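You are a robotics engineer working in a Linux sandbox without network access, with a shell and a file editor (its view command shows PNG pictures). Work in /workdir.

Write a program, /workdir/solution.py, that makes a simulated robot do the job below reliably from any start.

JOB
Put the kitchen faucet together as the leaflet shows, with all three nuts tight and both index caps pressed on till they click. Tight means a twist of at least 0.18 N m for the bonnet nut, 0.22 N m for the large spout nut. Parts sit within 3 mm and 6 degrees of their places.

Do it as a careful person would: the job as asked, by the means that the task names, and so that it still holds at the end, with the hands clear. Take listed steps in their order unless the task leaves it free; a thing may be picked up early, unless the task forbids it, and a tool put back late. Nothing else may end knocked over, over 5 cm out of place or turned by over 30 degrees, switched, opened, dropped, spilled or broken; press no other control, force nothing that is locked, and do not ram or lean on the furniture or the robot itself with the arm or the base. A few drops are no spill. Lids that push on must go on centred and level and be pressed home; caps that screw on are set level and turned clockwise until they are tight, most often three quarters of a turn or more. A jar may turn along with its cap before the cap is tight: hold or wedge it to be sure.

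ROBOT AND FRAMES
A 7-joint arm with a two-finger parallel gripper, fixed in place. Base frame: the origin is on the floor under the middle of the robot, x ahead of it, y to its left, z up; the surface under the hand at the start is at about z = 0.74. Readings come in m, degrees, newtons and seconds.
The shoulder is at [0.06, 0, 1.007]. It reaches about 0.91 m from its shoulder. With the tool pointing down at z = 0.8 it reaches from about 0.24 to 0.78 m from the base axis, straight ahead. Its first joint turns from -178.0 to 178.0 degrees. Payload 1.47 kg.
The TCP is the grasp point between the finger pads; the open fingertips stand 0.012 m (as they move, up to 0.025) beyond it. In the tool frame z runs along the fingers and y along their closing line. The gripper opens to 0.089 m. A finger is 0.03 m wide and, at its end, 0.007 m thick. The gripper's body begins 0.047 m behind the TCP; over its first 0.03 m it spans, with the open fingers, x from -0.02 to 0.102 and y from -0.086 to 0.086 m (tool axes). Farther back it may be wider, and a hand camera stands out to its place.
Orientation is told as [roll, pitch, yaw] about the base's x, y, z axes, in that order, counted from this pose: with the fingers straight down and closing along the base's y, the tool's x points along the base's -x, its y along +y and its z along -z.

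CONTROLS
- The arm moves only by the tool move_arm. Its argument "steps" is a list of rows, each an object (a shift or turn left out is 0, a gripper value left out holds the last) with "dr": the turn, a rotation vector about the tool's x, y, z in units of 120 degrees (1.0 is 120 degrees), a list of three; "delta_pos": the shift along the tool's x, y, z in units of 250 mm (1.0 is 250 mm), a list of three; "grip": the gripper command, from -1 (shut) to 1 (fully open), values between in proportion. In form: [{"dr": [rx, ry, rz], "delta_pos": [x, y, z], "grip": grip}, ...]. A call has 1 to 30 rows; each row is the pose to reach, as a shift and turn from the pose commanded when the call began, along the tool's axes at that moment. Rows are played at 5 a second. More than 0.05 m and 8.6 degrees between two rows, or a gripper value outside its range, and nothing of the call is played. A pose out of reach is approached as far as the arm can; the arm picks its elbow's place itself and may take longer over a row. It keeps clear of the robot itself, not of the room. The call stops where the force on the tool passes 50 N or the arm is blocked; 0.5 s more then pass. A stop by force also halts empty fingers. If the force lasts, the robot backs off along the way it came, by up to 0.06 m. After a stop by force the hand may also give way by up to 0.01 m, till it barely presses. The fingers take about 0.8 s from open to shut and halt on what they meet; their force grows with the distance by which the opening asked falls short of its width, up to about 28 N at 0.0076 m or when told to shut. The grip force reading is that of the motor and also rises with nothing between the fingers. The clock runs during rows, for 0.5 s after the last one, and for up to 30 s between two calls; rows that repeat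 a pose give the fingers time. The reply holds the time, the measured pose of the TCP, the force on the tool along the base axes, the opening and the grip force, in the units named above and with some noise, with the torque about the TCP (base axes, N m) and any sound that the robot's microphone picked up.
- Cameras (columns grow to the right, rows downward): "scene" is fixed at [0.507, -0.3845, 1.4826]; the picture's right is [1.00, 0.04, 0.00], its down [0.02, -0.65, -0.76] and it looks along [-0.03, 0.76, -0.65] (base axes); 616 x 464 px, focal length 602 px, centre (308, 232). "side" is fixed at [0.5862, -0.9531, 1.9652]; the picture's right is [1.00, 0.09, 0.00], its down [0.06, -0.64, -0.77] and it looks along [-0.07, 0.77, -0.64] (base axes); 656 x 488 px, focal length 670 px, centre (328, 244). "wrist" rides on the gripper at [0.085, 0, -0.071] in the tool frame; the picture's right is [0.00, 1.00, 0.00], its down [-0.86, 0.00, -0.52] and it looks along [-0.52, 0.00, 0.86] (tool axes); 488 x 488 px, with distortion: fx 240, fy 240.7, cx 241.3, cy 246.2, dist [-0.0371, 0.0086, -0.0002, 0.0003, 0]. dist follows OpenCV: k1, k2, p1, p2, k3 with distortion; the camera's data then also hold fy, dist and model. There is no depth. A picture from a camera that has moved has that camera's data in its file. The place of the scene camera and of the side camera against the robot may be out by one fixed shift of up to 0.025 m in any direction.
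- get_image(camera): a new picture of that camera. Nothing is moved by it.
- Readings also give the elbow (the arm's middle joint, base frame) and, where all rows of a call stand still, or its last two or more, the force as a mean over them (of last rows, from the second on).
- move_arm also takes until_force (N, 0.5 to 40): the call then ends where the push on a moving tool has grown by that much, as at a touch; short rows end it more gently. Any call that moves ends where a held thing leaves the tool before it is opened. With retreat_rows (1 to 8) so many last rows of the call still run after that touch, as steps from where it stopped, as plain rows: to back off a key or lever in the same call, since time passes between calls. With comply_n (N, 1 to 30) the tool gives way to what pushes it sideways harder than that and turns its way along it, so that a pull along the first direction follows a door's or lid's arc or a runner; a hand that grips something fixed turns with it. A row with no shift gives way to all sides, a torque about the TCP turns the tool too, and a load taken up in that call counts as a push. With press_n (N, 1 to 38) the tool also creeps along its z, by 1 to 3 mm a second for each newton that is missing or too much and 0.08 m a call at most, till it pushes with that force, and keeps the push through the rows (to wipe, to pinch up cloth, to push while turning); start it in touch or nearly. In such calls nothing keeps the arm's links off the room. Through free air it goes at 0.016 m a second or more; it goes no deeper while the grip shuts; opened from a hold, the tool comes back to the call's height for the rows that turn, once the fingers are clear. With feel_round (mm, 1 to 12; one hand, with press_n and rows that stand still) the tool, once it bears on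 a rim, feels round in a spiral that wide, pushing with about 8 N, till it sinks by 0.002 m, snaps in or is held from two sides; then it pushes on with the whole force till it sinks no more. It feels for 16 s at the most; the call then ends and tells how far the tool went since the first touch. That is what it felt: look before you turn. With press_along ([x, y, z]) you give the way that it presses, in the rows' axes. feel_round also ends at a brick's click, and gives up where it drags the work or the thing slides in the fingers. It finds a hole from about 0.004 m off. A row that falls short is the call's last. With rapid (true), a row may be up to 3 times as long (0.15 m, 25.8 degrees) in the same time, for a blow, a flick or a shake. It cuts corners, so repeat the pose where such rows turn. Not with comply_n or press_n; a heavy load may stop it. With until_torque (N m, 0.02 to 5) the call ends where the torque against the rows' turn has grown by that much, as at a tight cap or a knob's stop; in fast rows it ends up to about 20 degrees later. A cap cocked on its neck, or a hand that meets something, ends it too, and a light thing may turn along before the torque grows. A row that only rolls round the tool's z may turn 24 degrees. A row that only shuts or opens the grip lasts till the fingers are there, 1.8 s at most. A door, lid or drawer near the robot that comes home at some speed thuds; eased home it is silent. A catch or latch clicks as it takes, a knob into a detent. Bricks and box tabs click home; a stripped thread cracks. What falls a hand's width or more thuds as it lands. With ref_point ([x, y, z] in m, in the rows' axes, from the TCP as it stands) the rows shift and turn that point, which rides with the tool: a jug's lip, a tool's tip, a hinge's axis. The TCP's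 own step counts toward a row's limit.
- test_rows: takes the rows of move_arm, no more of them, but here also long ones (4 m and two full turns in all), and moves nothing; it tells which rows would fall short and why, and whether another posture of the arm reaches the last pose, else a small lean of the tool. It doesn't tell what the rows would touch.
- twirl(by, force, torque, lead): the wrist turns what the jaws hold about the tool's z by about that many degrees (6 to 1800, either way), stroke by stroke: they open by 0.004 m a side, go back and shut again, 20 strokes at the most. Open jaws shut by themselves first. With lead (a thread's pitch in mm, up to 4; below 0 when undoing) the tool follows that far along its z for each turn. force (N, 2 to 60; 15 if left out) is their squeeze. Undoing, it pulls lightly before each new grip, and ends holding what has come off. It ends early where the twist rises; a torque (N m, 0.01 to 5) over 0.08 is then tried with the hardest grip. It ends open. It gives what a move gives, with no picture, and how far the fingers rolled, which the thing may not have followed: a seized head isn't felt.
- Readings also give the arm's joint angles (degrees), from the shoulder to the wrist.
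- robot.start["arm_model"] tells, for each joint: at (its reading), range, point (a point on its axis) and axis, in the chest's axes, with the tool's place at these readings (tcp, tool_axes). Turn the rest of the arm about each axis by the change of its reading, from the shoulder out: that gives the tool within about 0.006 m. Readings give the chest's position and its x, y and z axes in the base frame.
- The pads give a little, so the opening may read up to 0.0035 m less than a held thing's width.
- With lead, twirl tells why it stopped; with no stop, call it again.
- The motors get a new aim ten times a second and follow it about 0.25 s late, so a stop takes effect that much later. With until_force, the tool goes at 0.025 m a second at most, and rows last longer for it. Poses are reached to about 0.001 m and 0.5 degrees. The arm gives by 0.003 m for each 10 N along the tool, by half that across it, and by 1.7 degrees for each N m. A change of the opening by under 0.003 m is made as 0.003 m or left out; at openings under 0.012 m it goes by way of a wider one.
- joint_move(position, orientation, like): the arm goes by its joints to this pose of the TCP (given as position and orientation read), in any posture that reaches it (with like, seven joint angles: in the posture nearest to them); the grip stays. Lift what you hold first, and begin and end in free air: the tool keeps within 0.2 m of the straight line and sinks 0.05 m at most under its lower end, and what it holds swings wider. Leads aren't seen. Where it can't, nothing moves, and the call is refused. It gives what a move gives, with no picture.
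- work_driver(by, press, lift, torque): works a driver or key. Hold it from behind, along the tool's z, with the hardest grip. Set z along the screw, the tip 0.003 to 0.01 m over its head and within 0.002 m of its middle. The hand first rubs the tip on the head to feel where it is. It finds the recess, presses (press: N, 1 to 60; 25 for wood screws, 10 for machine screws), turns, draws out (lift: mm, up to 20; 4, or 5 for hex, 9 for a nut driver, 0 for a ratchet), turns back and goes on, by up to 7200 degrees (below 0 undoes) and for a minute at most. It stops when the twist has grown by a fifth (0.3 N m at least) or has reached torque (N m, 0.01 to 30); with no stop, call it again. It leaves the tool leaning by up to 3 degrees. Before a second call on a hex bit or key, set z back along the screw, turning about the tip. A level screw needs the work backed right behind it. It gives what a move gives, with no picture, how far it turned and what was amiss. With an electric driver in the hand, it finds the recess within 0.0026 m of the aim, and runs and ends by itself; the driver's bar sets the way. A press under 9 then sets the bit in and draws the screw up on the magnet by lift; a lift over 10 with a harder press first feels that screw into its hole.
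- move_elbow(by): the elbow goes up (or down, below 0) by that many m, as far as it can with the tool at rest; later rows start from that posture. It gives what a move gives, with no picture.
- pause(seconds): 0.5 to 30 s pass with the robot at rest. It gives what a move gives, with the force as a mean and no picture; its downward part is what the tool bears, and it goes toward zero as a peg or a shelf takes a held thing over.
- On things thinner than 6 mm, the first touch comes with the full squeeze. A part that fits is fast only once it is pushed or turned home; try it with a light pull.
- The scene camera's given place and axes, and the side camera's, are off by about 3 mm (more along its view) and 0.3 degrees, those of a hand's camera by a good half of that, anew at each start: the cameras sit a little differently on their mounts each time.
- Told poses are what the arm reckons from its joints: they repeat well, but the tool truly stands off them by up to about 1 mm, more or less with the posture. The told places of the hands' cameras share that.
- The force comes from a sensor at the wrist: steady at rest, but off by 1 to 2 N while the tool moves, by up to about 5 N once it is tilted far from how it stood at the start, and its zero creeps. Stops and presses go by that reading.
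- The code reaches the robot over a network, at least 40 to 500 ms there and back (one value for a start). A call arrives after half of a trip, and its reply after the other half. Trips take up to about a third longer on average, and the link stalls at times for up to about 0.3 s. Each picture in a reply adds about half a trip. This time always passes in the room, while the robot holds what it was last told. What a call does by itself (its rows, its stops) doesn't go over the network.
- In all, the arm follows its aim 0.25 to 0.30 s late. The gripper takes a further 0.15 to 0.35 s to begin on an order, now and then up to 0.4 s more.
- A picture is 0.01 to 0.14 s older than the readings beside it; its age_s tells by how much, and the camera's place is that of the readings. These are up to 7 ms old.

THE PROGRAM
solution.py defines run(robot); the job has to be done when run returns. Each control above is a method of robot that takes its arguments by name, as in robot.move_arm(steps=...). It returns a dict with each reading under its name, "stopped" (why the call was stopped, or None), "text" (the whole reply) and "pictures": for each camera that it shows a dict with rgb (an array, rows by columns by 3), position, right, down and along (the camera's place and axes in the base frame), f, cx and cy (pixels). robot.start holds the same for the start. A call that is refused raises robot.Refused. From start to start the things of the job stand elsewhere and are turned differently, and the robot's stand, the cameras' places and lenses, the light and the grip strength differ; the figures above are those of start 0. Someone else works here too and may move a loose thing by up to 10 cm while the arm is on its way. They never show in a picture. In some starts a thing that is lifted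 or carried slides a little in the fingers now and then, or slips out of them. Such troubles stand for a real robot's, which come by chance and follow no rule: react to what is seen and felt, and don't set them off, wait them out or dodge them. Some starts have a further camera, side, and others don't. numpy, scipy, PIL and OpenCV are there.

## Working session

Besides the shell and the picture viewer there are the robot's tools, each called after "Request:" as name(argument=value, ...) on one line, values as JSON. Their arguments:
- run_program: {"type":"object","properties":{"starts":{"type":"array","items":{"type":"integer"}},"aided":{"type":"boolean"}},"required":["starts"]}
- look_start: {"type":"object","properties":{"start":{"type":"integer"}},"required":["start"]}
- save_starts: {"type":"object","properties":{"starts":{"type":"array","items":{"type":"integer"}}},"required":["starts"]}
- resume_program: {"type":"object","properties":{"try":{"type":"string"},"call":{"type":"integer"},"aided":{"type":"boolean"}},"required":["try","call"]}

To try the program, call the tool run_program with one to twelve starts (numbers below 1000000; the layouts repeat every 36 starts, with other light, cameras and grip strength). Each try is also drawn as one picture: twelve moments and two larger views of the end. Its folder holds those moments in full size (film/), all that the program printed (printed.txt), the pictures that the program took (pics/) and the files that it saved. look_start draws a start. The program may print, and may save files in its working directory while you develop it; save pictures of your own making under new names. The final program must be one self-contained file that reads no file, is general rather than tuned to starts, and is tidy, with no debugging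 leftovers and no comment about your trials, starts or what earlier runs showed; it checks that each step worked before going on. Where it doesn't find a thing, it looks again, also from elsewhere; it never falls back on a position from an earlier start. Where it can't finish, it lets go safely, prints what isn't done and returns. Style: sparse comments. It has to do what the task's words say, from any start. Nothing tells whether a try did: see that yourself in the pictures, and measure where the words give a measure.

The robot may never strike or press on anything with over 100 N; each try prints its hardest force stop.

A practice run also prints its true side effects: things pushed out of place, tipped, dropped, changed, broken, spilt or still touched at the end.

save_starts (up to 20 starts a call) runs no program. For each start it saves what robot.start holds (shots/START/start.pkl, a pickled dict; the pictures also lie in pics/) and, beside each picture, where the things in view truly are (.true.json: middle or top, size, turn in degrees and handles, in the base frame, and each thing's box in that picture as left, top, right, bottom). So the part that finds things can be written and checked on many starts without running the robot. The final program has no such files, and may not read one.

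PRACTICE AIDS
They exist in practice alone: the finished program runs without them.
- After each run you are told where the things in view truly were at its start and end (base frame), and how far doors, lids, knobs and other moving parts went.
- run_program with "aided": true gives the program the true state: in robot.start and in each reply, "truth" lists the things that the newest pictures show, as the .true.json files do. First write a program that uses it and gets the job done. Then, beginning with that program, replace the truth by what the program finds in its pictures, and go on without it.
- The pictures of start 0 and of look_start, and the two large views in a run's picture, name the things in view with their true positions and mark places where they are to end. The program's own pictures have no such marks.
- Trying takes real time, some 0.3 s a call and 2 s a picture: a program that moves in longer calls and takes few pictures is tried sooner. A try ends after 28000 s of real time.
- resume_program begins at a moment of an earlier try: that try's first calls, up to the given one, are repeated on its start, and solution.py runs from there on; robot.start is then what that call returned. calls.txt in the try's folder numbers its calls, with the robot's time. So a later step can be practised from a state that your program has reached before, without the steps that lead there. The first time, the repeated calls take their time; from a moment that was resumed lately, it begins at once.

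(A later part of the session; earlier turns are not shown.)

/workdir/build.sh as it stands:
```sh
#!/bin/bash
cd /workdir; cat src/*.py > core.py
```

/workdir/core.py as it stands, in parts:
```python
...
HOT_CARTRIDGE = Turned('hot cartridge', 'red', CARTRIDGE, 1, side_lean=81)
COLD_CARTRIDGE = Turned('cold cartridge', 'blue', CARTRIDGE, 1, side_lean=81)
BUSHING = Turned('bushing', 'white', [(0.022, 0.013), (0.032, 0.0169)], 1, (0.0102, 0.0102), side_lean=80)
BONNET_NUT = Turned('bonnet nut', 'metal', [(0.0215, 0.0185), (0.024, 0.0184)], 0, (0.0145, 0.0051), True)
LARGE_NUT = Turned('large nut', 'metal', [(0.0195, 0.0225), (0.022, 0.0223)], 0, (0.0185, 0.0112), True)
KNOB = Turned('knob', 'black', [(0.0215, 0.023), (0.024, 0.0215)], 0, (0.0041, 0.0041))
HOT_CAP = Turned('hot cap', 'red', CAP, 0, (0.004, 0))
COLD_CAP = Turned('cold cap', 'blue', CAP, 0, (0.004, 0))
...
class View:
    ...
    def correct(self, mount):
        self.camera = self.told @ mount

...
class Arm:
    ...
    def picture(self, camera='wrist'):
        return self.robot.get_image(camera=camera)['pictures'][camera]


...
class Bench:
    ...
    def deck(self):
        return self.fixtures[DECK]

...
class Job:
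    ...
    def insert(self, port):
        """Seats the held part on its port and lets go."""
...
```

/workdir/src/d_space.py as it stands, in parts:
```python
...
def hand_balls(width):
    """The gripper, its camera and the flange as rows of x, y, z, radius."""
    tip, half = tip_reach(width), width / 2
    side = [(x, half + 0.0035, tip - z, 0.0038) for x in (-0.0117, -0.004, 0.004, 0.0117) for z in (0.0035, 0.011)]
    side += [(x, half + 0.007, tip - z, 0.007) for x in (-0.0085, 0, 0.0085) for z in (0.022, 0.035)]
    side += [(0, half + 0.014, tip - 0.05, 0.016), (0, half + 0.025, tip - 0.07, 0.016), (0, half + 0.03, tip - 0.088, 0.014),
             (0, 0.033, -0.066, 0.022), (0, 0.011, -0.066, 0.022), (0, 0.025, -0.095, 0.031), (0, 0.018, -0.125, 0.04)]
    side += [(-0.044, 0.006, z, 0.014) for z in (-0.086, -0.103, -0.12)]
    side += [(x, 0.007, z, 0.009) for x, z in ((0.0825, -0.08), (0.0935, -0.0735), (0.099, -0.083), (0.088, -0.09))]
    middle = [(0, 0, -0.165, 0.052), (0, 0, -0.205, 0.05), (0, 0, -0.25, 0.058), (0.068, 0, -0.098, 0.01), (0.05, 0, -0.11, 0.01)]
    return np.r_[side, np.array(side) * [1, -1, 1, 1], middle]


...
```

View /workdir/start0/pics/000_scene.png

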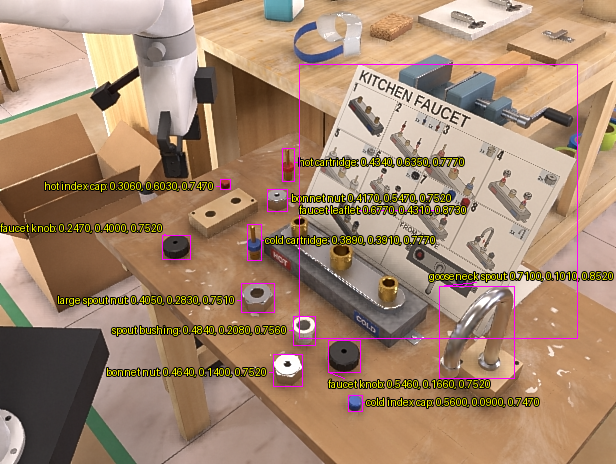

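```bash
cd /workdir && python - <<'E'
import re
p='src/d_space.py'; s=open(p).read()
s=s.replace("""    side += [(0, half + 0.014, tip - 0.05, 0.016), (0, half + 0.025, tip - 0.07, 0.016), (0, half + 0.03, tip - 0.088, 0.014),
             (0, 0.033, -0.066, 0.022), (0, 0.011, -0.066, 0.022), (0, 0.025, -0.095, 0.031), (0, 0.018, -0.125, 0.04)]
""","""    side += [(0, half + y, tip - z, r) for y, z, r in ((0.015, 0.05, 0.016), (0.026, 0.066, 0.016), (0.035, 0.082, 0.016))]
    side += [(0, 0.033, -0.066, 0.022), (0, 0.011, -0.066, 0.022), (0, 0.025, -0.095, 0.031), (0, 0.018, -0.125, 0.04),
             (0, 0.045, -0.17, 0.013)]
""")
open(p,'w').write(s)
E
./build.sh
cat > trace.py <<'E'
# development wrapper: traces the job and stores its pictures
import sys,pickle,time,traceback; sys.path.insert(0,'/workdir')
import core
from core import *
np.set_printoptions(suppress=True,linewidth=200,precision=4)
NAMES={'hot cartridge':HOT_CARTRIDGE,'cold cartridge':COLD_CARTRIDGE,'spout bushing':BUSHING,'bonnet nut':BONNET_NUT,'large spout nut':LARGE_NUT,'faucet knob':KNOB,'hot index cap':HOT_CAP,'cold index cap':COLD_CAP}
class Spy:
    def __init__(s,r): s.r=r; s.start=r.start; s.Refused=r.Refused; s.n=0; s.t=0; s.truth=r.start.get('truth'); s.log=open('log.txt','w'); s.job=None
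    def __getattr__(s,name):
        f=getattr(s.r,name)
        def g(**k):
            o=f(**k); s.n+=1
            if o.get('truth'): s.truth=o['truth']
            if 'time' in o: s.t=o['time']
            if 'position' in o:
                print(s.n,name,len(k.get('steps',[])),{a:b for a,b in k.items() if a not in('steps','press_along','like','position','orientation')},'t%.1f'%s.t,np.array(o['position']),np.array(o['orientation']),'F',np.array(o['force']),'T',np.array(o['ft_torque']),'w',o['width'],o['stopped'],[l for l in o['text'].splitlines() if l.startswith(('heard','felt','out of','fell'))],file=s.log,flush=True)
            else: print(s.n,name,k,file=s.log,flush=True)
            return o
        return g
def make(robot,Base=Job):
    spy=Spy(robot); shots=[]; stack=[]
    class J(Base):
        def view(s):
            pic=s.arm.picture(); v=View(pic,s.arm.tool,s.arm.width); v.correct(s.mount)
            shots.append(dict(pic=pic,p=s.arm.tool.p,R=s.arm.tool.R,w=s.arm.width,tag='/'.join(stack),truth=spy.truth,n=spy.n,mount=(s.mount.p,s.mount.R),
                held=s.held and s.held.shape.name,in_hand=s.held and (s.in_hand.p,s.in_hand.R),deck=s.bench and (s.bench.deck.p,s.bench.deck.R)))
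            return v
    def wrapm(name):
        f=getattr(Base,name)
        def g(s,*a,**k):
            d=[x.shape.name if isinstance(x,Part) else getattr(x,'name',x) for x in a if isinstance(x,(Part,str,Turned,Spout))]
            stack.append(name); print('  '*len(stack)+'>',name,*d,'#%d t%.0f'%(spy.n,spy.t),file=spy.log,flush=True)
            try: return f(s,*a,**k)
            except Failed as e: print('  '*len(stack)+'!',name,e,file=spy.log,flush=True); raise
            finally: stack.pop()
        setattr(J,name,g)
    for n,f in vars(Base).items():
        if callable(f) and not isinstance(f,staticmethod) and n in TRACED: wrapm(n)
    job=J(spy); return job,spy,shots
TRACED='study_table survey pick insert sink press_home tighten set_down fit_spout recover assemble spot_again release find_deck clear_ways right_spout final_check look_at_load'.split()
def go(robot,main=lambda job:job.run()):
    job,spy,shots=make(robot); t=time.process_time()
    try: main(job)
    except Failed as e: print('Stopped:',e,[(s.name,p) for s,p in job.todo][:2])
    except Exception: traceback.print_exc(file=sys.stdout)
    print('calls',spy.n,'time',round(spy.t),'cpu',round(time.process_time()-t),'pics',len(shots))
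    pickle.dump(shots,open('shots.pkl','wb'))
E
cat > solution.py <<'E'
import sys; sys.path.insert(0,'/workdir')
import trace_dev
def run(robot): trace_dev.go(robot)
E
mv trace.py trace_dev.py; python -c "import trace_dev"
```

```text
(no output)
```

Request:
run_program(starts=[0,2], aided=true)

```text
start 0: the program ran to its end; ended at 1234 s after 750 calls; force stops 0; side effects: faucet spout is still touched; picture: runs/015_start0/film.png
truly, at the start (base frame, m): hot cartridge middle [0.434, 0.635, 0.777], turned -82.0 degrees; faucet knob middle [0.247, 0.4, 0.752], turned -109.0 degrees; cold cartridge middle [0.389, 0.391, 0.777], turned -98.0 degrees; faucet knob middle [0.546, 0.166, 0.752], turned 4.0 degrees; spout bushing middle [0.484, 0.208, 0.756], turned 122.0 degrees; gooseneck spout middle [0.71, 0.101, 0.852], turned -45.0 degrees; bonnet nut middle [0.417, 0.547, 0.752], turned -176.0 degrees; hot index cap middle [0.306, 0.603, 0.747], turned 79.0 degrees; bonnet nut middle [0.464, 0.14, 0.752], turned -40.0 degrees; cold index cap middle [0.56, 0.09, 0.747], turned -165.0 degrees; large spout nut middle [0.405, 0.283, 0.751], turned -150.0 degrees; faucet leaflet middle [0.677, 0.431, 0.873], turned -45.0 degrees
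truly, at the end (base frame, m): hot cartridge middle [0.469, 0.4, 0.831], turned -98.0 degrees; faucet knob middle [0.469, 0.4, 0.845], turned -130.0 degrees; cold cartridge middle [0.613, 0.257, 0.831], turned -110.0 degrees; faucet knob middle [0.613, 0.257, 0.845], turned 14.0 degrees; spout bushing middle [0.542, 0.329, 0.812], turned 133.0 degrees; gooseneck spout middle [0.71, 0.101, 0.852], turned -43.0 degrees; bonnet nut middle [0.469, 0.401, 0.821], turned -173.0 degrees; hot index cap middle [0.469, 0.4, 0.865], turned 58.0 degrees; bonnet nut middle [0.613, 0.257, 0.821], turned -29.0 degrees; cold index cap middle [0.613, 0.257, 0.865], turned -156.0 degrees; large spout nut middle [0.541, 0.329, 0.82], turned -175.0 degrees; faucet leaflet middle [0.677, 0.431, 0.873], turned -45.0 degrees
truly, parts that move: vise jaw slides from 0 (shut) to 33 (open) mm: 0 at the start, 0 to 0 on the way, 0 at the end; vise crank turns from 0 (shut) to 1980 (open) degrees: 0 at the start, 0 to 0 on the way, 0 at the end
the large nut slipped out of the fingers; trying again
no free way for the hand; trying again
Traceback (most recent call last):
  File "/workdir/core.py", line 1488, in run
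    self.assemble(*self.todo[0])
    ~~~~~~~~~~~~~^^^^^^^^^^^^^^^
  File "/workdir/trace_dev.py", line 33, in g
    try: return f(s,*a,**k)
                ~^^^^^^^^^^
  File "/workdir/core.py", line 1454, in assemble
    return self.fit_spout()
           ~~~~~~~~~~~~~~^^
  File "/workdir/trace_dev.py", line 33, in g
    try: return f(s,*a,**k)
                ~^^^^^^^^^^
  File "/workdir/core.py", line 1433, in fit_spout
    self.travel(moved(self.arm_pose(seat), UP * (SPOUT.foot + 0.02)))
    ~~~~~~~~~~~^^^^^^^^^^^^^^^^^^^^^^^^^^^^^^^^^^^^^^^^^^^^^^^^^^^^^^
  File "/workdir/core.py", line 941, in travel
    self.arm.follow(self.cruising().route(self.arm.pose, goal, self.rng))
                    ~~~~~~~~~~~~~~~~~~~~~^^^^^^^^^^^^^^^^^^^^^^^^^^^^^^^
  File "/workdir/core.py", line 598, in route
    raise Failed('no free way for the hand')
core.Failed: no free way for the hand

During handling of the above exception, another exception occurred:

Traceback (most recent call last):
  File "/workdir/trace_dev.py", line 43, in go
    try: main(job)
         ~~~~^^^^^
  File "/workdir/trace_dev.py", line 41, in <lambda>
    def go(robot,main=lambda job:job.run()):
                                 ~~~~~~~^^
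  File "/workdir/core.py", line 1492, in run
    self.recover(attempt)
    ~~~~~~~~~~~~^^^^^^^^^
  File "/workdir/trace_dev.py", line 33, in g
    try: return f(s,*a,**k)
                ~^^^^^^^^^^
  File "/workdir/core.py", line 1478, in recover
    self.set_down(0)
    ~~~~~~~~~~~~~^^^
  File "/workdir/trace_dev.py", line 33, in g
    try: return f(s,*a,**k)
                ~^^^^^^^^^^
  File "/workdir/core.py", line 1248, in set_down
    place = self.resting_place(part.shape, self.in_hand, wrap(own + final_slant), [part])
  File "/workdir/core.py", line 1115, in resting_place
    space = self.space(FITS[shape].width + 0.024, without)
                       ~~~~^^^^^^^
KeyError: <core.Spout object at 0x7fd1eef34c20>
calls 750 time 1234 cpu 19 pics 55

start 2: the program ran to its end; ended at 1388 s after 768 calls; force stops 0; side effects: faucet spout is still touched; picture: runs/015_start2/film.png
truly, at the start (base frame, m): hot cartridge middle [0.51, 0.626, 0.777], turned 129.0 degrees; faucet knob middle [0.478, 0.572, 0.752], turned 39.0 degrees; cold cartridge middle [0.352, 0.527, 0.777], turned -40.0 degrees; faucet knob middle [0.587, 0.155, 0.752], turned -118.0 degrees; spout bushing middle [0.468, 0.476, 0.756], turned 87.0 degrees; gooseneck spout middle [0.78, 0.101, 0.852], turned -45.0 degrees; bonnet nut middle [0.336, 0.41, 0.752], turned -156.0 degrees; hot index cap middle [0.255, 0.475, 0.747], turned -2.0 degrees; bonnet nut middle [0.691, 0.109, 0.752], turned -28.0 degrees; cold index cap middle [0.48, 0.189, 0.747], turned -87.0 degrees; large spout nut middle [0.641, 0.043, 0.751], turned -42.0 degrees
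truly, at the end (base frame, m): hot cartridge middle [0.54, 0.4, 0.831], turned 114.0 degrees; faucet knob middle [0.539, 0.401, 0.845], turned 24.0 degrees; cold cartridge middle [0.683, 0.257, 0.831], turned -85.0 degrees; faucet knob middle [0.684, 0.256, 0.845], turned -92.0 degrees; spout bushing middle [0.612, 0.328, 0.812], turned 71.0 degrees; gooseneck spout middle [0.78, 0.1, 0.903], turned -45.0 degrees; bonnet nut middle [0.54, 0.401, 0.821], turned -175.0 degrees; hot index cap middle [0.54, 0.4, 0.865], turned -28.0 degrees; bonnet nut middle [0.684, 0.257, 0.821], turned -16.0 degrees; cold index cap middle [0.683, 0.257, 0.865], turned -87.0 degrees; large spout nut middle [0.612, 0.329, 0.82], turned -57.0 degrees; faucet leaflet middle [0.747, 0.438, 0.873], turned -46.0 degrees
truly, parts that move: vise jaw slides from 0 (shut) to 33 (open) mm: 0 at the start, 0 to 0 on the way, 0 at the end
the bonnet nut cannot be gripped where it lies; trying again
the fingers met something on the way to the knob; trying again
no free way for the hand; trying again
Traceback (most recent call last):
  File "/workdir/core.py", line 1488, in run
    self.assemble(*self.todo[0])
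    ~~~~~~~~~~~~~^^^^^^^^^^^^^^^
  File "/workdir/trace_dev.py", line 33, in g
    try: return f(s,*a,**k)
                ~^^^^^^^^^^
  File "/workdir/core.py", line 1454, in assemble
    return self.fit_spout()
           ~~~~~~~~~~~~~~^^
  File "/workdir/trace_dev.py", line 33, in g
    try: return f(s,*a,**k)
                ~^^^^^^^^^^
  File "/workdir/core.py", line 1433, in fit_spout
    self.travel(moved(self.arm_pose(seat), UP * (SPOUT.foot + 0.02)))
    ~~~~~~~~~~~^^^^^^^^^^^^^^^^^^^^^^^^^^^^^^^^^^^^^^^^^^^^^^^^^^^^^^
  File "/workdir/core.py", line 941, in travel
    self.arm.follow(self.cruising().route(self.arm.pose, goal, self.rng))
                    ~~~~~~~~~~~~~~~~~~~~~^^^^^^^^^^^^^^^^^^^^^^^^^^^^^^^
  File "/workdir/core.py", line 598, in route
    raise Failed('no free way for the hand')
core.Failed: no free way for the hand

During handling of the above exception, another exception occurred:

Traceback (most recent call last):
  File "/workdir/trace_dev.py", line 43, in go
    try: main(job)
         ~~~~^^^^^
  File "/workdir/trace_dev.py", line 41, in <lambda>
    def go(robot,main=lambda job:job.run()):
                                 ~~~~~~~^^
  File "/workdir/core.py", line 1492, in run
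    self.recover(attempt)
    ~~~~~~~~~~~~^^^^^^^^^
  File "/workdir/trace_dev.py", line 33, in g
    try: return f(s,*a,**k)
                ~^^^^^^^^^^
  File "/workdir/core.py", line 1478, in recover
    self.set_down(0)
    ~~~~~~~~~~~~~^^^
  File "/workdir/trace_dev.py", line 33, in g
    try: return f(s,*a,**k)
                ~^^^^^^^^^^
  File "/workdir/core.py", line 1248, in set_down
    place = self.resting_place(part.shape, self.in_hand, wrap(own + final_slant), [part])
  File "/workdir/core.py", line 1115, in resting_place
    space = self.space(FITS[shape].width + 0.024, without)
                       ~~~~^^^^^^^
KeyError: <core.Spout object at 0x7f7bff988ad0>
calls 768 time 1387 cpu 33 pics 68
```

View /workdir/runs/015_start0/film.png

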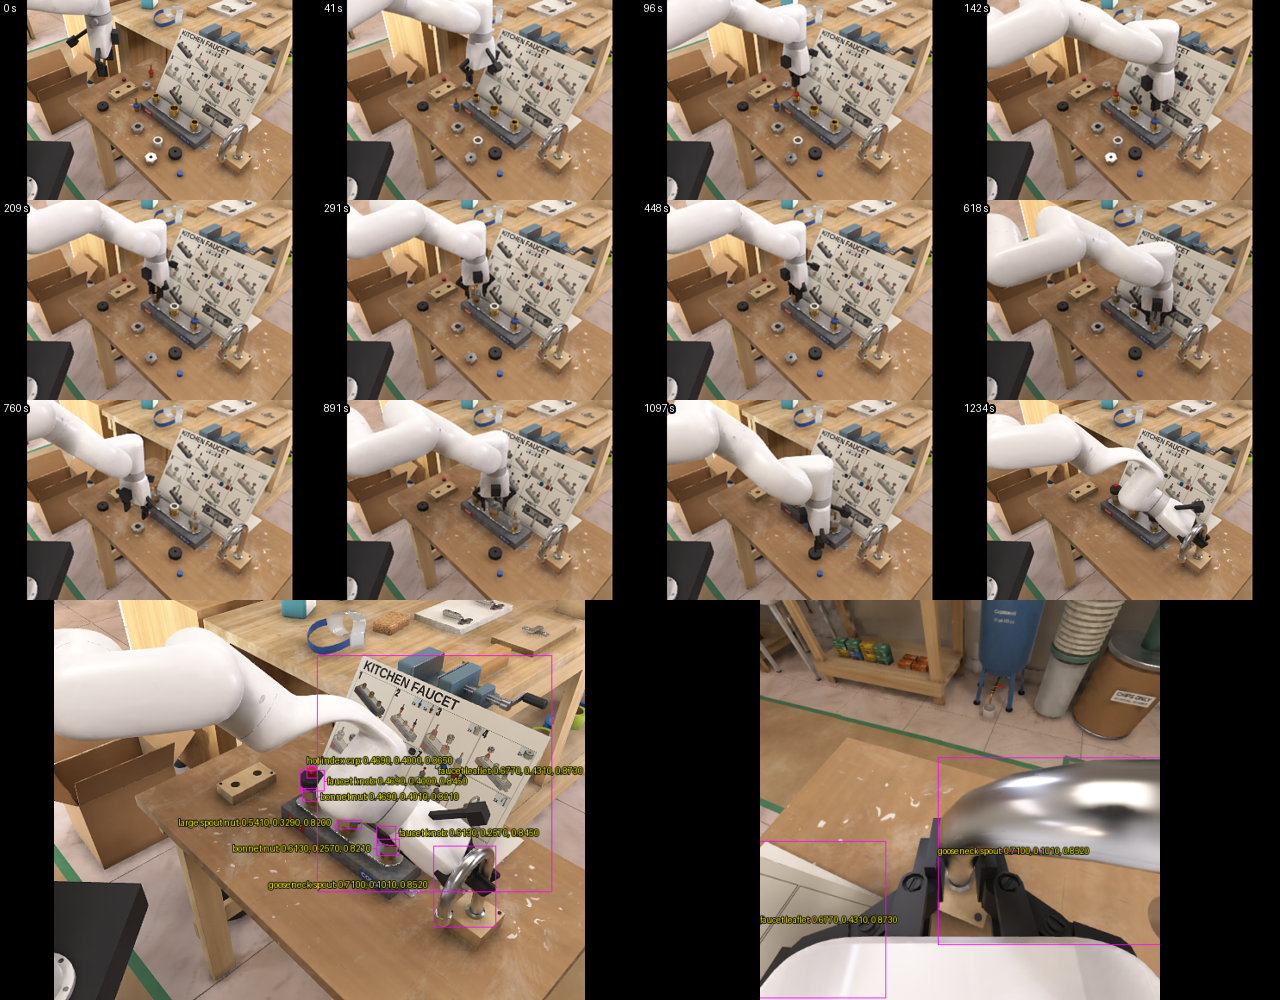

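```bash
cd /workdir && grep -nE '^ +[>!]' runs/015_start0/log.txt | cut -c1-90 | head -120
```

```text
1:  > study_table #0 t0
4:    > find_deck #2 t5
31:  > assemble hot cartridge hot #28 t44
32:    > pick hot cartridge hot #28 t44
36:      > spot_again hot cartridge #31 t54
44:    > insert hot #38 t64
47:      > look_at_load #40 t68
49:      > sink #41 t68
53:      > release #44 t85
56:    > press_home hot cartridge #46 t88
64:  > assemble cold cartridge cold #53 t100
65:    > pick cold cartridge cold #53 t100
70:      > spot_again cold cartridge #57 t104
78:    > insert cold #64 t115
81:      > look_at_load #66 t118
83:      > sink #67 t118
87:      > release #70 t127
90:    > press_home cold cartridge #72 t130
98:  > assemble bushing middle #79 t142
99:    > pick bushing middle #79 t142
103:      > spot_again bushing #82 t146
111:    > insert middle #89 t156
114:      > look_at_load #91 t159
116:      > sink #92 t159
119:      > release #94 t163
122:    > press_home bushing #96 t165
129:  > assemble bonnet nut hot #102 t175
130:    > pick bonnet nut hot #102 t175
135:      > spot_again bonnet nut #106 t180
143:    > insert hot #113 t190
146:      > look_at_load #115 t194
148:      > sink #116 t194
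152:      > release #119 t209
155:    > tighten bonnet nut #121 t212
307:  > assemble bonnet nut cold #272 t452
308:    > pick bonnet nut cold #272 t452
313:      > spot_again bonnet nut #276 t457
316:      > spot_again bonnet nut #278 t460
324:    > insert cold #285 t471
327:      > look_at_load #287 t474
329:      > sink #288 t474
333:      > release #291 t496
337:    > tighten bonnet nut #294 t502
499:  > assemble large nut middle #455 t756
500:    > pick large nut middle #455 t756
505:      > spot_again large nut #459 t760
513:    ! pick the large nut slipped out of the fingers
514:  ! assemble the large nut slipped out of the fingers
515:  > recover #466 t771
517:    > survey #467 t773
533:  > assemble large nut middle #482 t795
534:    > pick large nut middle #482 t795
538:      > spot_again large nut #485 t802
546:    > insert middle #492 t813
549:      > look_at_load #494 t816
551:      > sink #495 t816
554:      > release #497 t819
557:    > tighten large nut #499 t821
697:  > assemble knob hot #638 t1053
698:    > pick knob hot #638 t1053
703:      > spot_again knob #642 t1058
711:    > insert hot #649 t1069
714:      > look_at_load #651 t1072
716:      > sink #652 t1072
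720:      > release #655 t1079
723:    > press_home knob #657 t1082
730:  > assemble knob cold #663 t1091
731:    > pick knob cold #663 t1091
736:      > spot_again knob #667 t1097
744:    > insert cold #674 t1108
747:      > look_at_load #676 t1111
749:      > sink #677 t1111
753:      > release #680 t1118
756:    > press_home knob #682 t1121
763:  > assemble hot cap hot #688 t1130
764:    > pick hot cap hot #688 t1130
769:      > spot_again hot cap #692 t1137
777:    > insert hot #699 t1148
780:      > look_at_load #701 t1152
782:      > sink #702 t1152
786:      > release #705 t1158
789:    > press_home hot cap #707 t1160
797:  > assemble cold cap cold #714 t1172
798:    > pick cold cap cold #714 t1172
803:      > spot_again cold cap #718 t1178
811:    > insert cold #725 t1188
814:      > look_at_load #727 t1192
816:      > sink #728 t1192
820:      > release #731 t1202
823:    > press_home cold cap #733 t1205
831:  > assemble spout middle #740 t1217
832:    > fit_spout #740 t1217
843:    ! fit_spout no free way for the hand
844:  ! assemble no free way for the hand
845:  > recover #750 t1234
846:    > set_down #750 t1234
```

```bash
cd /workdir && L=runs/015_start0/log.txt; sed -n '44,63p;143,170p;290,306p;500,516p;823,846p' $L | cut -c1-260
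```

```text
    > insert hot #38 t64
39 move_arm 4 {} t66.8 [0.4515 0.4974 0.9286] [   0.1    9.8 -134.6] F [ 0.   0.  -0.6] T [ 0.01 -0.01  0.  ] w 0.0081 None []
40 move_arm 3 {} t68.3 [0.4678 0.3976 0.8981] [  -0.1   10.  -135.7] F [ 0.2  0.1 -0.2] T [-0.04  0.03  0.  ] w 0.0081 None []
      > look_at_load #40 t68
41 get_image {'camera': 'wrist'}
      > sink #41 t68
42 move_arm 2 {} t70.5 [0.4676 0.398  0.8883] [  -0.1   10.  -135.7] F [ 0.3  0.3 -0.2] T [-0.06  0.04  0.01] w 0.0081 None []
43 move_arm 3 {'until_force': 2.5} t72.0 [0.4676 0.3985 0.8805] [  -0.1   10.  -135.7] F [0.4 0.5 0.5] T [-0.04  0.05  0.  ] w 0.0081 stopped in row 2: the force on the tool changed by as much as was asked; the commanded pose now lies on the row's line, as far
44 move_arm 10 {'press_n': 24, 'feel_round': 3} t84.7 [0.4665 0.3989 0.8593] [   0.9   11.3 -134.9] F [0.3 0.5 0.4] T [0.02 0.03 0.01] w 0.0081 stopped in row 10: it sank and bears again, or is held from two sides; the commanded pose is now the measured one []
      > release #44 t85
45 move_arm 1 {} t86.2 [0.4665 0.3988 0.8593] [   0.9   11.3 -134.9] F [0.5 0.3 0.4] T [-0.05  0.1   0.01] w 0.0237 None []
46 move_arm 3 {} t87.5 [0.4666 0.3987 0.9077] [   0.2   11.1 -135.1] F [0.2 0.1 0.2] T [-0.01  0.04  0.01] w 0.0237 None []
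    > press_home hot cartridge #46 t88
47 move_arm 1 {} t89.1 [0.4666 0.3989 0.9077] [   0.2   11.1 -135.1] F [0.3 0.2 0.3] T [-0.03  0.05  0.01] w 0.0 None []
48 move_arm 2 {} t90.2 [0.4689 0.3994 0.9181] [  -0.2    0.4 -135.1] F [0.  0.1 0.2] T [-0.02  0.    0.  ] w 0.0 None []
49 move_arm 2 {} t91.3 [0.4685 0.4    0.9013] [   0.    -0.3 -134.7] F [0.  0.  0.3] T [-0.01  0.    0.01] w 0.0 None []
50 move_arm 2 {'until_force': 3} t92.8 [0.4686 0.3998 0.8927] [   0.    -0.4 -135.2] F [-0.1 -0.3  0.9] T [-0.02  0.02  0.  ] w 0.0 stopped in row 2: the force on the tool changed by as much as was asked; the commanded pose now lies on the row's line, as far a
51 move_arm 12 {'press_n': 16} t95.9 [0.4694 0.4008 0.8921] [  -0.1    0.2 -135.2] F [-4.1 -4.2 16.9] T [-0.08  0.15  0.  ] w 0.0 None []
52 move_arm 12 {'press_n': 26} t99.0 [0.4706 0.4012 0.8927] [  -0.1    0.5 -135.2] F [-5.7 -6.7 26.1] T [-0.15  0.23  0.03] w 0.0 None []
53 move_arm 3 {} t100.3 [0.4676 0.3987 0.9057] [   0.    -0.7 -135.2] F [ 0.3 -0.3  0.3] T [0.04 0.05 0.01] w 0.0 None []
    > insert hot #113 t190
114 move_arm 4 {} t192.2 [0.4617 0.4353 0.9256] [   0.1    0.5 -141.3] F [ 0.1 -0.2 -0.1] T [ 0.02  0.01 -0.01] w 0.0372 None []
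115 move_arm 1 {} t193.9 [0.4689 0.401  0.911 ] [  -0.1   -0.3 -135.5] F [-0.2  0.  -0.5] T [-0.01 -0.03  0.01] w 0.0372 None []
      > look_at_load #115 t194
116 get_image {'camera': 'wrist'}
      > sink #116 t194
117 move_arm 2 {} t196.1 [0.4689 0.3988 0.8996] [   0.3    0.2 -135.5] F [ 0.   0.  -0.1] T [0.   0.   0.01] w 0.0372 None []
118 move_arm 4 {'until_force': 2.5} t198.3 [0.4696 0.3996 0.8739] [   0.3    0.1 -135.5] F [-0.2  0.  -0.1] T [ 0.   -0.04  0.01] w 0.0372 stopped in row 2: the force on the tool changed by as much as was asked; the commanded pose now lies on the row's line, a
119 move_arm 10 {'press_n': 8, 'feel_round': 3} t208.7 [0.4695 0.4012 0.8417] [   0.1   -0.4 -135.8] F [-0.7 -0.5  1.1] T [ 0.   -0.04  0.03] w 0.0369 stopped in row 10: it sank and bears again, or is held from two sides; the commanded pose is now the measured
      > release #119 t209
120 move_arm 1 {} t210.2 [0.4696 0.4012 0.8417] [   0.1   -0.4 -135.8] F [ 0.  -0.1  0.1] T [ 0.01 -0.01  0.01] w 0.0531 None []
121 move_arm 4 {} t211.7 [0.4694 0.4014 0.9069] [   0.1   -0.4 -135.8] F [ 0.1  0.  -0.1] T [0. 0. 0.] w 0.0531 None []
    > tighten bonnet nut #121 t212
122 move_arm 1 {} t213.2 [0.4694 0.4014 0.907 ] [   0.1   -0.4 -135.8] F [ 0.1 -0.1 -0.2] T [0.03 0.02 0.01] w 0.0573 None []
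123 move_arm 9 {} t215.7 [0.4691 0.3993 0.8949] [  0.   -0.1 -75.5] F [0.  0.2 0. ] T [-0.03  0.01  0.  ] w 0.0573 None []
124 move_arm 4 {'until_force': 6} t218.9 [0.4683 0.3997 0.8387] [  0.   -0.1 -75.7] F [0.  0.3 0.2] T [-0.04  0.    0.01] w 0.0573 None []
125 move_arm 2 {} t220.1 [0.4695 0.4001 0.8377] [  0.2   0.4 -75.6] F [ 0.  -0.5  0.4] T [0.07 0.   0.  ] w 0.0573 None []
126 pause 0 {'seconds': 0.5} t221.2 [0.4694 0.4    0.8376] [  0.1   0.4 -75.7] F [ 0.1 -0.1  0.3] T [0.01 0.01 0.01] w 0.0573 None []
127 move_arm 1 {} t223.3 [0.4694 0.4    0.8377] [  0.1   0.4 -75.7] F [0.1 0.  0.4] T [-0.01  0.02  0.01] w 0.0369 None []
128 move_arm 8 {'until_torque': 0.15} t225.6 [0.4688 0.4004 0.8375] [   0.     0.2 -135.7] F [0.1 3.2 0.5] T [-0.07 -0.39  0.04] w 0.0369 None []
129 move_arm 1 {} t227.1 [0.4688 0.3993 0.8385] [   0.4   -0.1 -135.8] F [0.1 0.1 0.3] T [-0.02  0.01  0.  ] w 0.0573 None []
130 move_arm 8 {} t229.5 [0.4682 0.3992 0.8372] [ -0.1   0.1 -75.7] F [-0.3 -0.3  0.4] T [ 0.03 -0.03  0.01] w 0.0573 None []
131 move_arm 2 {} t230.6 [0.4698 0.3995 0.8385] [ -0.1   0.2 -75.9] F [0.  0.4 0.6] T [-0.06  0.    0.  ] w 0.0573 None []
132 pause 0 {'seconds': 0.5} t232.0 [0.4697 0.3995 0.8385] [ -0.1   0.2 -75.9] F [0.1 0.5 0.1] T [-0.08  0.01  0.  ] w 0.0573 None []
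133 move_arm 1 {} t233.5 [0.4696 0.3995 0.8385] [ -0.1   0.1 -75.6] F [-0.1  0.4  0. ] T [-0.05  0.01  0.  ] w 0.0372 None []
134 move_arm 8 {'until_torque': 0.15} t235.8 [0.4684 0.3999 0.8384] [  -0.2    0.2 -135.7] F [ 0.6 -0.2  2.8] T [0.   0.02 0.04] w 0.0372 None []
135 move_arm 1 {} t237.2 [0.4684 0.3999 0.8371] [  -0.2    0.2 -135.7] F [-0.2  0.   0.2] T [ 0.01 -0.03  0.01] w 0.0573 None []
136 move_arm 8 {} t239.5 [0.4688 0.3993 0.8389] [ -0.1  -0.3 -75.6] F [-0.2  0.2  0.2] T [-0.04 -0.02  0.  ] w 0.0573 None []
256 pause 0 {'seconds': 0.5} t432.6 [0.4684 0.3999 0.8378] [  -0.1    0.1 -140.7] F [ 0.3 -0.6  0.6] T [0.45 0.28 0.36] w 0.0372 None []
257 pause 0 {'seconds': 0.5} t433.8 [0.4684 0.3999 0.8378] [  -0.1    0.1 -140.7] F [ 0.2 -0.2  0.6] T [0.35 0.28 0.35] w 0.0372 None []
258 move_arm 2 {} t434.9 [0.4684 0.3999 0.8377] [  -0.1    0.1 -141.2] F [1.1 0.3 0.5] T [0.29 0.05 0.57] w 0.0372 None []
259 pause 0 {'seconds': 0.5} t436.1 [0.4684 0.3999 0.8377] [  -0.1    0.1 -141.5] F [-0.2  0.2  0.5] T [-0.21 -0.19  0.08] w 0.0372 None []
260 pause 0 {'seconds': 0.5} t437.3 [0.4684 0.3999 0.8377] [  -0.2    0.1 -141.6] F [-0.4 -0.4  0.5] T [-0.03 -0.21  0.01] w 0.0372 None []
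261 pause 0 {'seconds': 0.5} t438.5 [0.4684 0.3999 0.8377] [  -0.2    0.1 -141.6] F [ 0.5 -0.3  0.6] T [0.39 0.28 0.38] w 0.0372 None []
262 move_arm 2 {} t439.6 [0.4684 0.3999 0.8377] [  -0.2    0.1 -142.2] F [ 0.1 -1.   0.7] T [ 0.33 -0.02  0.64] w 0.0372 None []
263 pause 0 {'seconds': 0.5} t440.8 [0.4684 0.3999 0.8377] [  -0.2    0.1 -142.6] F [ 0.6 -0.2  0.6] T [0.1  0.09 0.28] w 0.0372 None []
264 pause 0 {'seconds': 0.5} t442.0 [0.4684 0.3999 0.8377] [  -0.2    0.1 -142.7] F [-0.2  0.5  0.8] T [-0.22 -0.18  0.2 ] w 0.0372 None []
265 pause 0 {'seconds': 0.5} t443.2 [0.4684 0.3999 0.8377] [  -0.2    0.1 -142.8] F [-0.3  0.5  0.8] T [-0.35 -0.22  0.07] w 0.0372 None []
266 move_arm 2 {} t444.3 [0.4684 0.3999 0.8377] [  -0.2    0.1 -143.1] F [ 0.6 -0.3  0.8] T [0.24 0.12 0.7 ] w 0.0372 None []
267 pause 0 {'seconds': 0.5} t445.5 [0.4684 0.3999 0.8377] [  -0.1    0.1 -143.4] F [ 0.7 -0.5  0.6] T [0.22 0.25 0.51] w 0.0372 None []
268 pause 0 {'seconds': 0.5} t446.7 [0.4684 0.3999 0.8377] [  -0.2    0.1 -143.5] F [ 0.4 -0.2  0.4] T [0.09 0.08 0.24] w 0.0372 None []
269 pause 0 {'seconds': 0.5} t447.9 [0.4684 0.3999 0.8377] [  -0.2    0.1 -143.6] F [0.  0.1 0.3] T [-0.03  0.    0.34] w 0.0372 None []
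270 move_arm 1 {} t448.8 [0.4684 0.3999 0.8377] [  -0.2    0.1 -143.5] F [-0.4 -0.3  0.6] T [-0.04 -0.07 -0.11] w 0.0372 None []
271 move_arm 1 {} t450.5 [0.4684 0.3999 0.8377] [  -0.2    0.  -143.5] F [0.1 0.  0.9] T [0.   0.02 0.01] w 0.0573 None []
272 move_arm 4 {} t452.1 [0.4676 0.4001 0.9071] [   0.1    0.3 -143.5] F [-0.1  0.1  0.7] T [ 0.   -0.01  0.01] w 0.0573 None []
    > pick large nut middle #455 t756
456 move_arm 1 {} t757.0 [0.6123 0.2552 0.9066] [   0.     0.2 -119.4] F [0.5 0.3 0.5] T [-0.04  0.08  0.01] w 0.0693 None []
457 move_arm 2 {} t758.2 [0.5888 0.2858 0.9426] [   0.     0.2 -119.9] F [ 0.1 -0.3  0.4] T [0.05 0.01 0.01] w 0.0693 None []
458 move_arm 6 {} t760.2 [0.404  0.2815 0.8466] [   0.    -0.1 -120. ] F [ 0.2 -0.2  0.3] T [0.04 0.05 0.01] w 0.0693 None []
459 get_image {'camera': 'wrist'}
      > spot_again large nut #459 t760
460 move_arm 1 {} t761.6 [0.4043 0.2816 0.8466] [   0.    -0.2 -120. ] F [ 0.2 -0.1  0.1] T [0.02 0.04 0.  ] w 0.0693 None []
461 move_arm 3 {} t762.9 [0.4048 0.2814 0.8148] [   0.    -0.2 -120.5] F [ 0.4 -0.1  0.3] T [ 0.02  0.07 -0.01] w 0.0693 None []
462 move_arm 4 {'until_force': 6} t765.8 [0.4041 0.2816 0.7667] [  -0.3    0.2 -119.9] F [ 0.2 -0.2  0.5] T [0.04 0.04 0.  ] w 0.0693 None []
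463 move_arm 2 {} t766.9 [0.405  0.2818 0.7665] [   0.4    0.  -120.5] F [0.1 0.  0.4] T [ 0.01  0.03 -0.01] w 0.0693 None []
464 get_image {'camera': 'wrist'}
465 move_arm 1 {} t769.2 [0.405  0.2818 0.7665] [   0.4    0.  -120.4] F [0.3 0.1 0.3] T [-0.02  0.03  0.  ] w 0.0447 None []
466 move_arm 6 {} t771.2 [0.4046 0.281  0.8472] [   0.     0.  -120.1] F [ 0.1 -0.1  0.2] T [0.02 0.04 0.  ] w 0.0339 stopped in row 6: the held thing left the tool; the commanded pose is now the measured one []
    ! pick the large nut slipped out of the fingers
  ! assemble the large nut slipped out of the fingers
  > recover #466 t771
467 move_arm 4 {} t772.7 [0.4046 0.2814 0.9256] [  -0.1    0.  -120.1] F [ 0.  -0.4  0.1] T [0.06 0.   0.  ] w 0.0 None []
    > press_home cold cap #733 t1205
734 move_arm 1 {} t1206.2 [0.6107 0.2569 0.9093] [   0.     1.4 -155.2] F [ 0.2  0.2 -0.1] T [-0.03  0.03  0.  ] w 0.0 None []
735 move_arm 1 {} t1207.2 [0.613  0.2556 0.922 ] [  -0.2   -0.1 -149.8] F [0.4 0.3 0.2] T [-0.05  0.05 -0.01] w 0.0 None []
736 move_arm 2 {} t1208.3 [0.6123 0.2551 0.9058] [  -0.1   -0.1 -150.1] F [0.1 0.2 0.1] T [-0.03  0.03 -0.01] w 0.0 None []
737 move_arm 2 {'until_force': 3} t1209.7 [0.6125 0.2563 0.8973] [  -0.1   -0.1 -150.1] F [0.1 0.3 0.7] T [-0.05  0.04  0.  ] w 0.0 stopped in row 2: the force on the tool changed by as much as was asked; the commanded pose now lies on the row's line, as far a
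738 move_arm 12 {'press_n': 16} t1212.9 [0.6129 0.256  0.8969] [   0.     0.3 -150.1] F [-5.2 -2.9 16.9] T [-0.15  0.24  0.  ] w 0.0 None []
739 move_arm 12 {'press_n': 26} t1216.0 [0.6126 0.2559 0.8958] [   0.     0.2 -150.1] F [-11.8  -5.6  26.2] T [-0.23  0.41  0.  ] w 0.0 None ['heard: snap']
740 move_arm 3 {} t1217.3 [0.6122 0.2562 0.9095] [  -0.1   -0.1 -150. ] F [0.3 0.2 0.2] T [-0.04  0.06 -0.01] w 0.0 None []
  > assemble spout middle #740 t1217
    > fit_spout #740 t1217
741 move_arm 1 {} t1218.9 [0.6123 0.2559 0.9094] [  -0.1   -0.1 -150.1] F [0.4 0.2 0.1] T [-0.02  0.06 -0.01] w 0.0504 None []
742 move_arm 6 {} t1220.8 [0.6605 0.1061 1.02  ] [  -0.2   19.7 -169.8] F [0.6 0.3 0.1] T [-0.05  0.09 -0.02] w 0.0504 None []
743 get_image {'camera': 'wrist'}
744 move_arm 8 {} t1223.9 [0.6654 0.1705 0.9698] [  0.3  38.6 156.7] F [ 0.6  0.  -0.1] T [ 0.    0.08 -0.03] w 0.0504 None []
745 move_arm 4 {} t1225.6 [0.6814 0.1687 0.9026] [  0.   59.8 155.1] F [ 0.8 -0.4  0.1] T [0.04 0.09 0.  ] w 0.0504 None []
746 get_image {'camera': 'wrist'}
747 move_arm 5 {'until_force': 6} t1229.8 [0.7407 0.141  0.8663] [ -3.   60.5 152.2] F [ 1.  -0.3  0.1] T [ 0.03  0.11 -0.02] w 0.0504 None []
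748 move_arm 2 {} t1230.9 [0.7416 0.1411 0.8653] [ -3.   60.6 152.8] F [ 1.  -0.7  0.3] T [0.07 0.13 0.03] w 0.0504 None []
749 move_arm 1 {} t1232.7 [0.7416 0.1422 0.8653] [ -3.   60.5 152.9] F [ 2.3  1.4 -0.2] T [0.05 0.09 0.04] w 0.0195 None []
750 move_arm 4 {'until_force': 20} t1234.2 [0.7404 0.1437 0.8656] [ -2.3  60.2 153.5] F [2.6 2.  0.6] T [-0.1   0.38  0.05] w 0.0192 stopped in row 2: the force on the tool changed by as much as was asked; the commanded pose now lies on the row's line, as far 
    ! fit_spout no free way for the hand
  ! assemble no free way for the hand
  > recover #750 t1234
    > set_down #750 t1234
```

```bash
cd /workdir && L=runs/015_start2/log.txt; grep -nE '^ +!' $L; tail -16 $L | cut -c1-260; n=$(grep -n 'pick the fingers met' $L | head -1 | cut -d: -f1); sed -n "$((n-14)),$((n))p" $L | cut -c1-260
```

```text
149:    ! pick the bonnet nut cannot be gripped where it lies
150:  ! assemble the bonnet nut cannot be gripped where it lies
730:    ! pick the fingers met something on the way to the knob
731:  ! assemble the fingers met something on the way to the knob
867:    ! fit_spout no free way for the hand
868:  ! assemble no free way for the hand
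757 move_arm 1 {} t1366.6 [0.6838 0.2573 0.8946] [  -0.1   -0.8 -164.8] F [ 0.3 -0.5  0.2] T [0.05 0.07 0.  ] w 0.0497 None []
758 move_arm 3 {} t1368.2 [0.6997 0.2244 0.9643] [   0.3   12.2 -170.3] F [-0.6 -0.3  0.2] T [ 0.02 -0.06  0.01] w 0.0497 None []
759 move_arm 4 {} t1369.8 [0.7326 0.1084 1.0179] [  -0.2   20.  -170.8] F [-0.2 -0.4  0.2] T [0.04 0.   0.04] w 0.0497 None []
760 get_image {'camera': 'wrist'}
761 move_arm 5 {} t1372.6 [0.7567 0.1762 0.9573] [   0.3   40.  -179. ] F [-0.3  0.2  0.4] T [-0.03  0.02  0.01] w 0.0497 None []
762 move_arm 7 {} t1374.9 [0.7538 0.1695 0.9014] [ -0.1  59.8 155.9] F [0.1 0.5 0.1] T [-0.05  0.01 -0.05] w 0.0497 None []
763 get_image {'camera': 'wrist'}
764 move_arm 5 {'until_force': 6} t1379.3 [0.8128 0.1426 0.8631] [ -3.9  60.9 152. ] F [-0.5 -0.4  0.1] T [0.01 0.   0.1 ] w 0.0497 None []
765 move_arm 2 {} t1380.5 [0.8127 0.1422 0.8643] [ -2.4  60.8 153.7] F [-0.2 -0.6 -0.1] T [ 0.02 -0.01  0.1 ] w 0.0497 None []
766 move_arm 1 {} t1382.7 [0.8127 0.1422 0.8642] [ -2.5  60.8 153.7] F [-0.4 -0.8  0. ] T [0.02 0.   0.11] w 0.0197 None []
767 move_arm 4 {'until_force': 20} t1385.7 [0.8113 0.1415 0.9146] [ -2.7  60.8 153.5] F [-0.3 -0.5 -2.3] T [ 0.05 -0.09  0.1 ] w 0.0197 None []
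768 move_elbow 0 {'by': 0.04529582330092041} t1387.4 [0.8111 0.1413 0.9149] [ -2.7  60.8 153.5] F [-0.5  0.1 -1.9] T [ 0.04 -0.05  0.04] w 0.0197 None []
    ! fit_spout no free way for the hand
  ! assemble no free way for the hand
  > recover #768 t1387
    > set_down #768 t1387
651 move_arm 2 {} t1160.0 [0.5406 0.4008 0.8886] [   0.1    0.2 -134.9] F [ 0.2 -0.3 -0.4] T [0.03 0.04 0.01] w 0.0205 None []
652 move_arm 2 {'until_force': 3} t1161.4 [0.5403 0.4013 0.8822] [   0.     0.1 -134.9] F [-0.3 -0.4  0.6] T [0.02 0.   0.01] w 0.0205 stopped in row 2: the force on the tool changed by as much as was asked; the commanded pose now lies on the row's line, as fa
653 move_arm 12 {'press_n': 16} t1164.7 [0.5408 0.4016 0.8821] [   0.     0.1 -134.9] F [-5.9 -5.6 16.2] T [-0.18  0.28  0.02] w 0.0205 None []
654 move_arm 3 {} t1166.1 [0.54   0.4006 0.9004] [   0.     0.1 -134.9] F [-0.2 -0.5  0.2] T [ 0.05 -0.01  0.01] w 0.0205 None []
  > assemble knob cold #654 t1166
    > pick knob cold #654 t1166
655 move_arm 1 {} t1168.1 [0.5401 0.4006 0.9004] [   0.     0.1 -134.9] F [-0.2 -0.4  0.2] T [ 0.03 -0.02  0.01] w 0.0697 None []
656 move_arm 6 {} t1170.1 [0.6099 0.1986 0.9228] [  -0.1    0.5 -155.6] F [0.1 0.  0.3] T [-0.01  0.04  0.01] w 0.0697 None []
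657 move_arm 3 {} t1171.5 [0.5878 0.1529 0.8454] [   0.    -0.1 -165. ] F [ 0.1 -0.5 -0.2] T [0.06 0.03 0.01] w 0.0697 None []
658 get_image {'camera': 'wrist'}
      > spot_again knob #658 t1172
659 move_arm 1 {} t1173.3 [0.5877 0.1533 0.8453] [   0.    -0.1 -164.9] F [ 0.  -0.5  0. ] T [0.05 0.02 0.01] w 0.0697 None []
660 move_arm 3 {} t1174.7 [0.5874 0.1549 0.8125] [   0.    -0.1 -164.9] F [-0.1 -0.6  0.3] T [0.07 0.01 0.01] w 0.0697 None []
661 move_arm 4 {'until_force': 6} t1177.2 [0.5876 0.1545 0.7825] [  -0.1    0.  -164.9] F [-0.1 -0.5  1.6] T [0.03 0.   0.  ] w 0.0697 stopped in row 3: the force on the tool changed by as much as was asked; the commanded pose now lies on the row's line, as fa
    ! pick the fingers met something on the way to the knob
```

```bash
cd /workdir && cat > tq.py <<'E'
import re,sys
for d in sys.argv[1:]:
    rows=open(d+'/log.txt').read().splitlines(); on=False
    for r in rows:
        if '> tighten' in r: on=True; print('\n'+d[-12:],r.strip()); n=0; tight=False; continue
        if '> assemble' in r: on=False
        if not on: continue
        m=re.match(r'(\d+) (\w+) (\d+) (\{.*?\}) t\S+ \[(.*?)\] \[(.*?)\] F \[(.*?)\] T \[(.*?)\] w (\S+) (.*)',r)
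        if not m: continue
        yaw=float(m[6].split()[2]); tz=float(m[8].split()[2])
        if 'until_torque' in m[4]:
            n+=1; tight=not m[10].startswith('None'); print('%s%.2f'%('\n  STOP n=%d yaw%.1f '%(n,yaw) if tight else '',tz),end=' ')
        elif tight: print(('%.2f'%tz) if m[2]=='pause' else '| %.1f:(%.2f)'%(yaw,tz),end=' ')
E
python tq.py runs/015_start0 runs/015_start2
```

```text
s/015_start0 > tighten bonnet nut #121 t212
0.04 0.04 0.01 0.03 0.00 0.03 0.04 0.00 0.02 0.01 0.03 0.03 0.03 0.03 0.00 0.03 0.03 
  STOP n=18 yaw-135.1 0.07 -0.02 0.00 -0.02 | -135.9:(0.12) 0.15 0.08 0.07 | -136.6:(0.27) 0.13 0.11 0.13 | -137.7:(0.34) 0.12 0.06 0.18 | -138.4:(0.18) 0.07 0.01 0.28 | -139.6:(0.47) 0.38 0.21 -0.06 | -140.4:(0.40) 0.03 0.36 0.35 | -141.2:(0.57) 0.08 0.01 0.38 | -142.2:(0.64) 0.28 0.20 0.07 | -143.1:(0.70) 0.51 0.24 0.34 | -143.5:(-0.11) | -143.5:(0.01) | -143.5:(0.01) 
s/015_start0 > tighten bonnet nut #294 t502
0.03 0.01 -0.02 -0.03 0.03 0.02 0.01 0.03 0.02 0.03 0.00 0.03 -0.01 0.01 0.03 0.04 0.03 0.05 
  STOP n=19 yaw-110.2 -0.24 0.02 -0.18 -0.11 | -110.5:(0.34) -0.02 0.21 0.16 | -111.3:(0.37) 0.12 0.02 0.24 | -112.1:(0.18) 0.15 0.09 0.26 | -113.4:(0.28) 0.15 0.28 0.19 | -114.0:(0.37) 0.21 0.10 0.25 | -115.1:(0.49) 0.48 0.19 0.14 | -115.8:(0.49) 0.30 0.22 0.09 | -116.8:(0.68) 0.34 0.45 0.07 | -117.8:(0.76) 0.50 0.16 0.08 | -118.8:(0.51) 0.41 0.26 0.32 | -119.4:(-0.04) | -119.4:(0.00) | -119.4:(0.00) 
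s/015_start0 > tighten large nut #499 t821
0.04 -0.02 0.04 0.00 0.04 0.03 0.00 0.03 -0.01 -0.04 -0.05 0.02 0.02 0.04 -0.04 -0.04 0.03 
  STOP n=18 yaw-141.5 -0.47 -0.29 -0.16 -0.39 | -141.2:(0.06) -0.05 -0.14 -0.10 | -142.0:(0.01) -0.01 -0.02 -0.03 | -143.3:(0.13) 0.07 0.41 0.38 | -143.8:(0.68) 0.15 0.10 0.09 | -144.6:(0.73) 0.17 0.13 0.59 | -145.5:(0.87) 0.76 0.18 0.67 | -145.8:(0.05) | -146.3:(0.00) | -146.3:(-0.01) 
s/015_start2 > tighten bonnet nut #153 t290
0.03 0.01 0.03 0.03 0.02 0.03 0.02 0.03 0.00 0.02 0.02 -0.01 0.03 0.01 0.01 0.03 0.02 
  STOP n=18 yaw-139.8 0.00 -0.09 -0.06 -0.08 | -139.9:(0.22) 0.10 0.11 0.07 | -141.0:(0.26) 0.16 0.12 0.07 | -141.8:(0.22) 0.14 0.14 0.13 | -142.7:(0.40) 0.25 0.23 0.18 | -143.6:(0.32) 0.24 0.29 0.11 | -144.5:(0.48) 0.13 0.30 0.27 | -145.6:(0.56) 0.44 0.28 0.34 | -146.1:(0.18) | -146.0:(0.00) | -146.0:(0.00) 
s/015_start2 > tighten bonnet nut #314 t567
0.03 0.02 0.00 0.03 0.03 0.03 -0.03 0.01 0.03 0.02 -0.01 0.02 0.02 0.03 0.03 0.03 0.04 
  STOP n=18 yaw-157.1 -0.04 -0.06 -0.05 -0.05 | -157.2:(0.27) 0.19 0.13 0.10 | -158.4:(0.29) 0.19 0.13 0.14 | -159.1:(0.26) 0.31 0.22 0.21 | -160.2:(0.31) 0.28 0.20 0.10 | -161.0:(0.49) 0.18 0.13 0.12 | -162.2:(0.34) 0.16 0.35 0.19 | -162.9:(0.50) 0.33 0.13 0.13 | -163.9:(0.40) 0.29 0.14 0.13 | -164.9:(0.43) 0.29 0.40 0.28 | -165.8:(0.53) 0.23 0.20 0.33 | -166.7:(0.76) 0.46 0.50 0.27 | -167.2:(0.13) | -167.2:(0.01) | -167.2:(0.01) 
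s/015_start2 > tighten large nut #497 t873
0.02 0.04 0.04 0.03 0.01 0.01 0.05 0.04 0.04 0.04 0.04 -0.02 0.04 0.05 0.05 0.00 0.03 
  STOP n=18 yaw-144.2 -0.35 -0.21 -0.10 -0.21 | -143.8:(0.29) 0.20 0.23 0.15 | -144.9:(0.50) 0.18 0.11 0.19 | -145.7:(0.26) 0.49 0.09 0.20 | -146.7:(0.64) 0.06 0.58 0.48 | -146.9:(0.21) | -146.9:(0.01) | -146.9:(0.01) 
```

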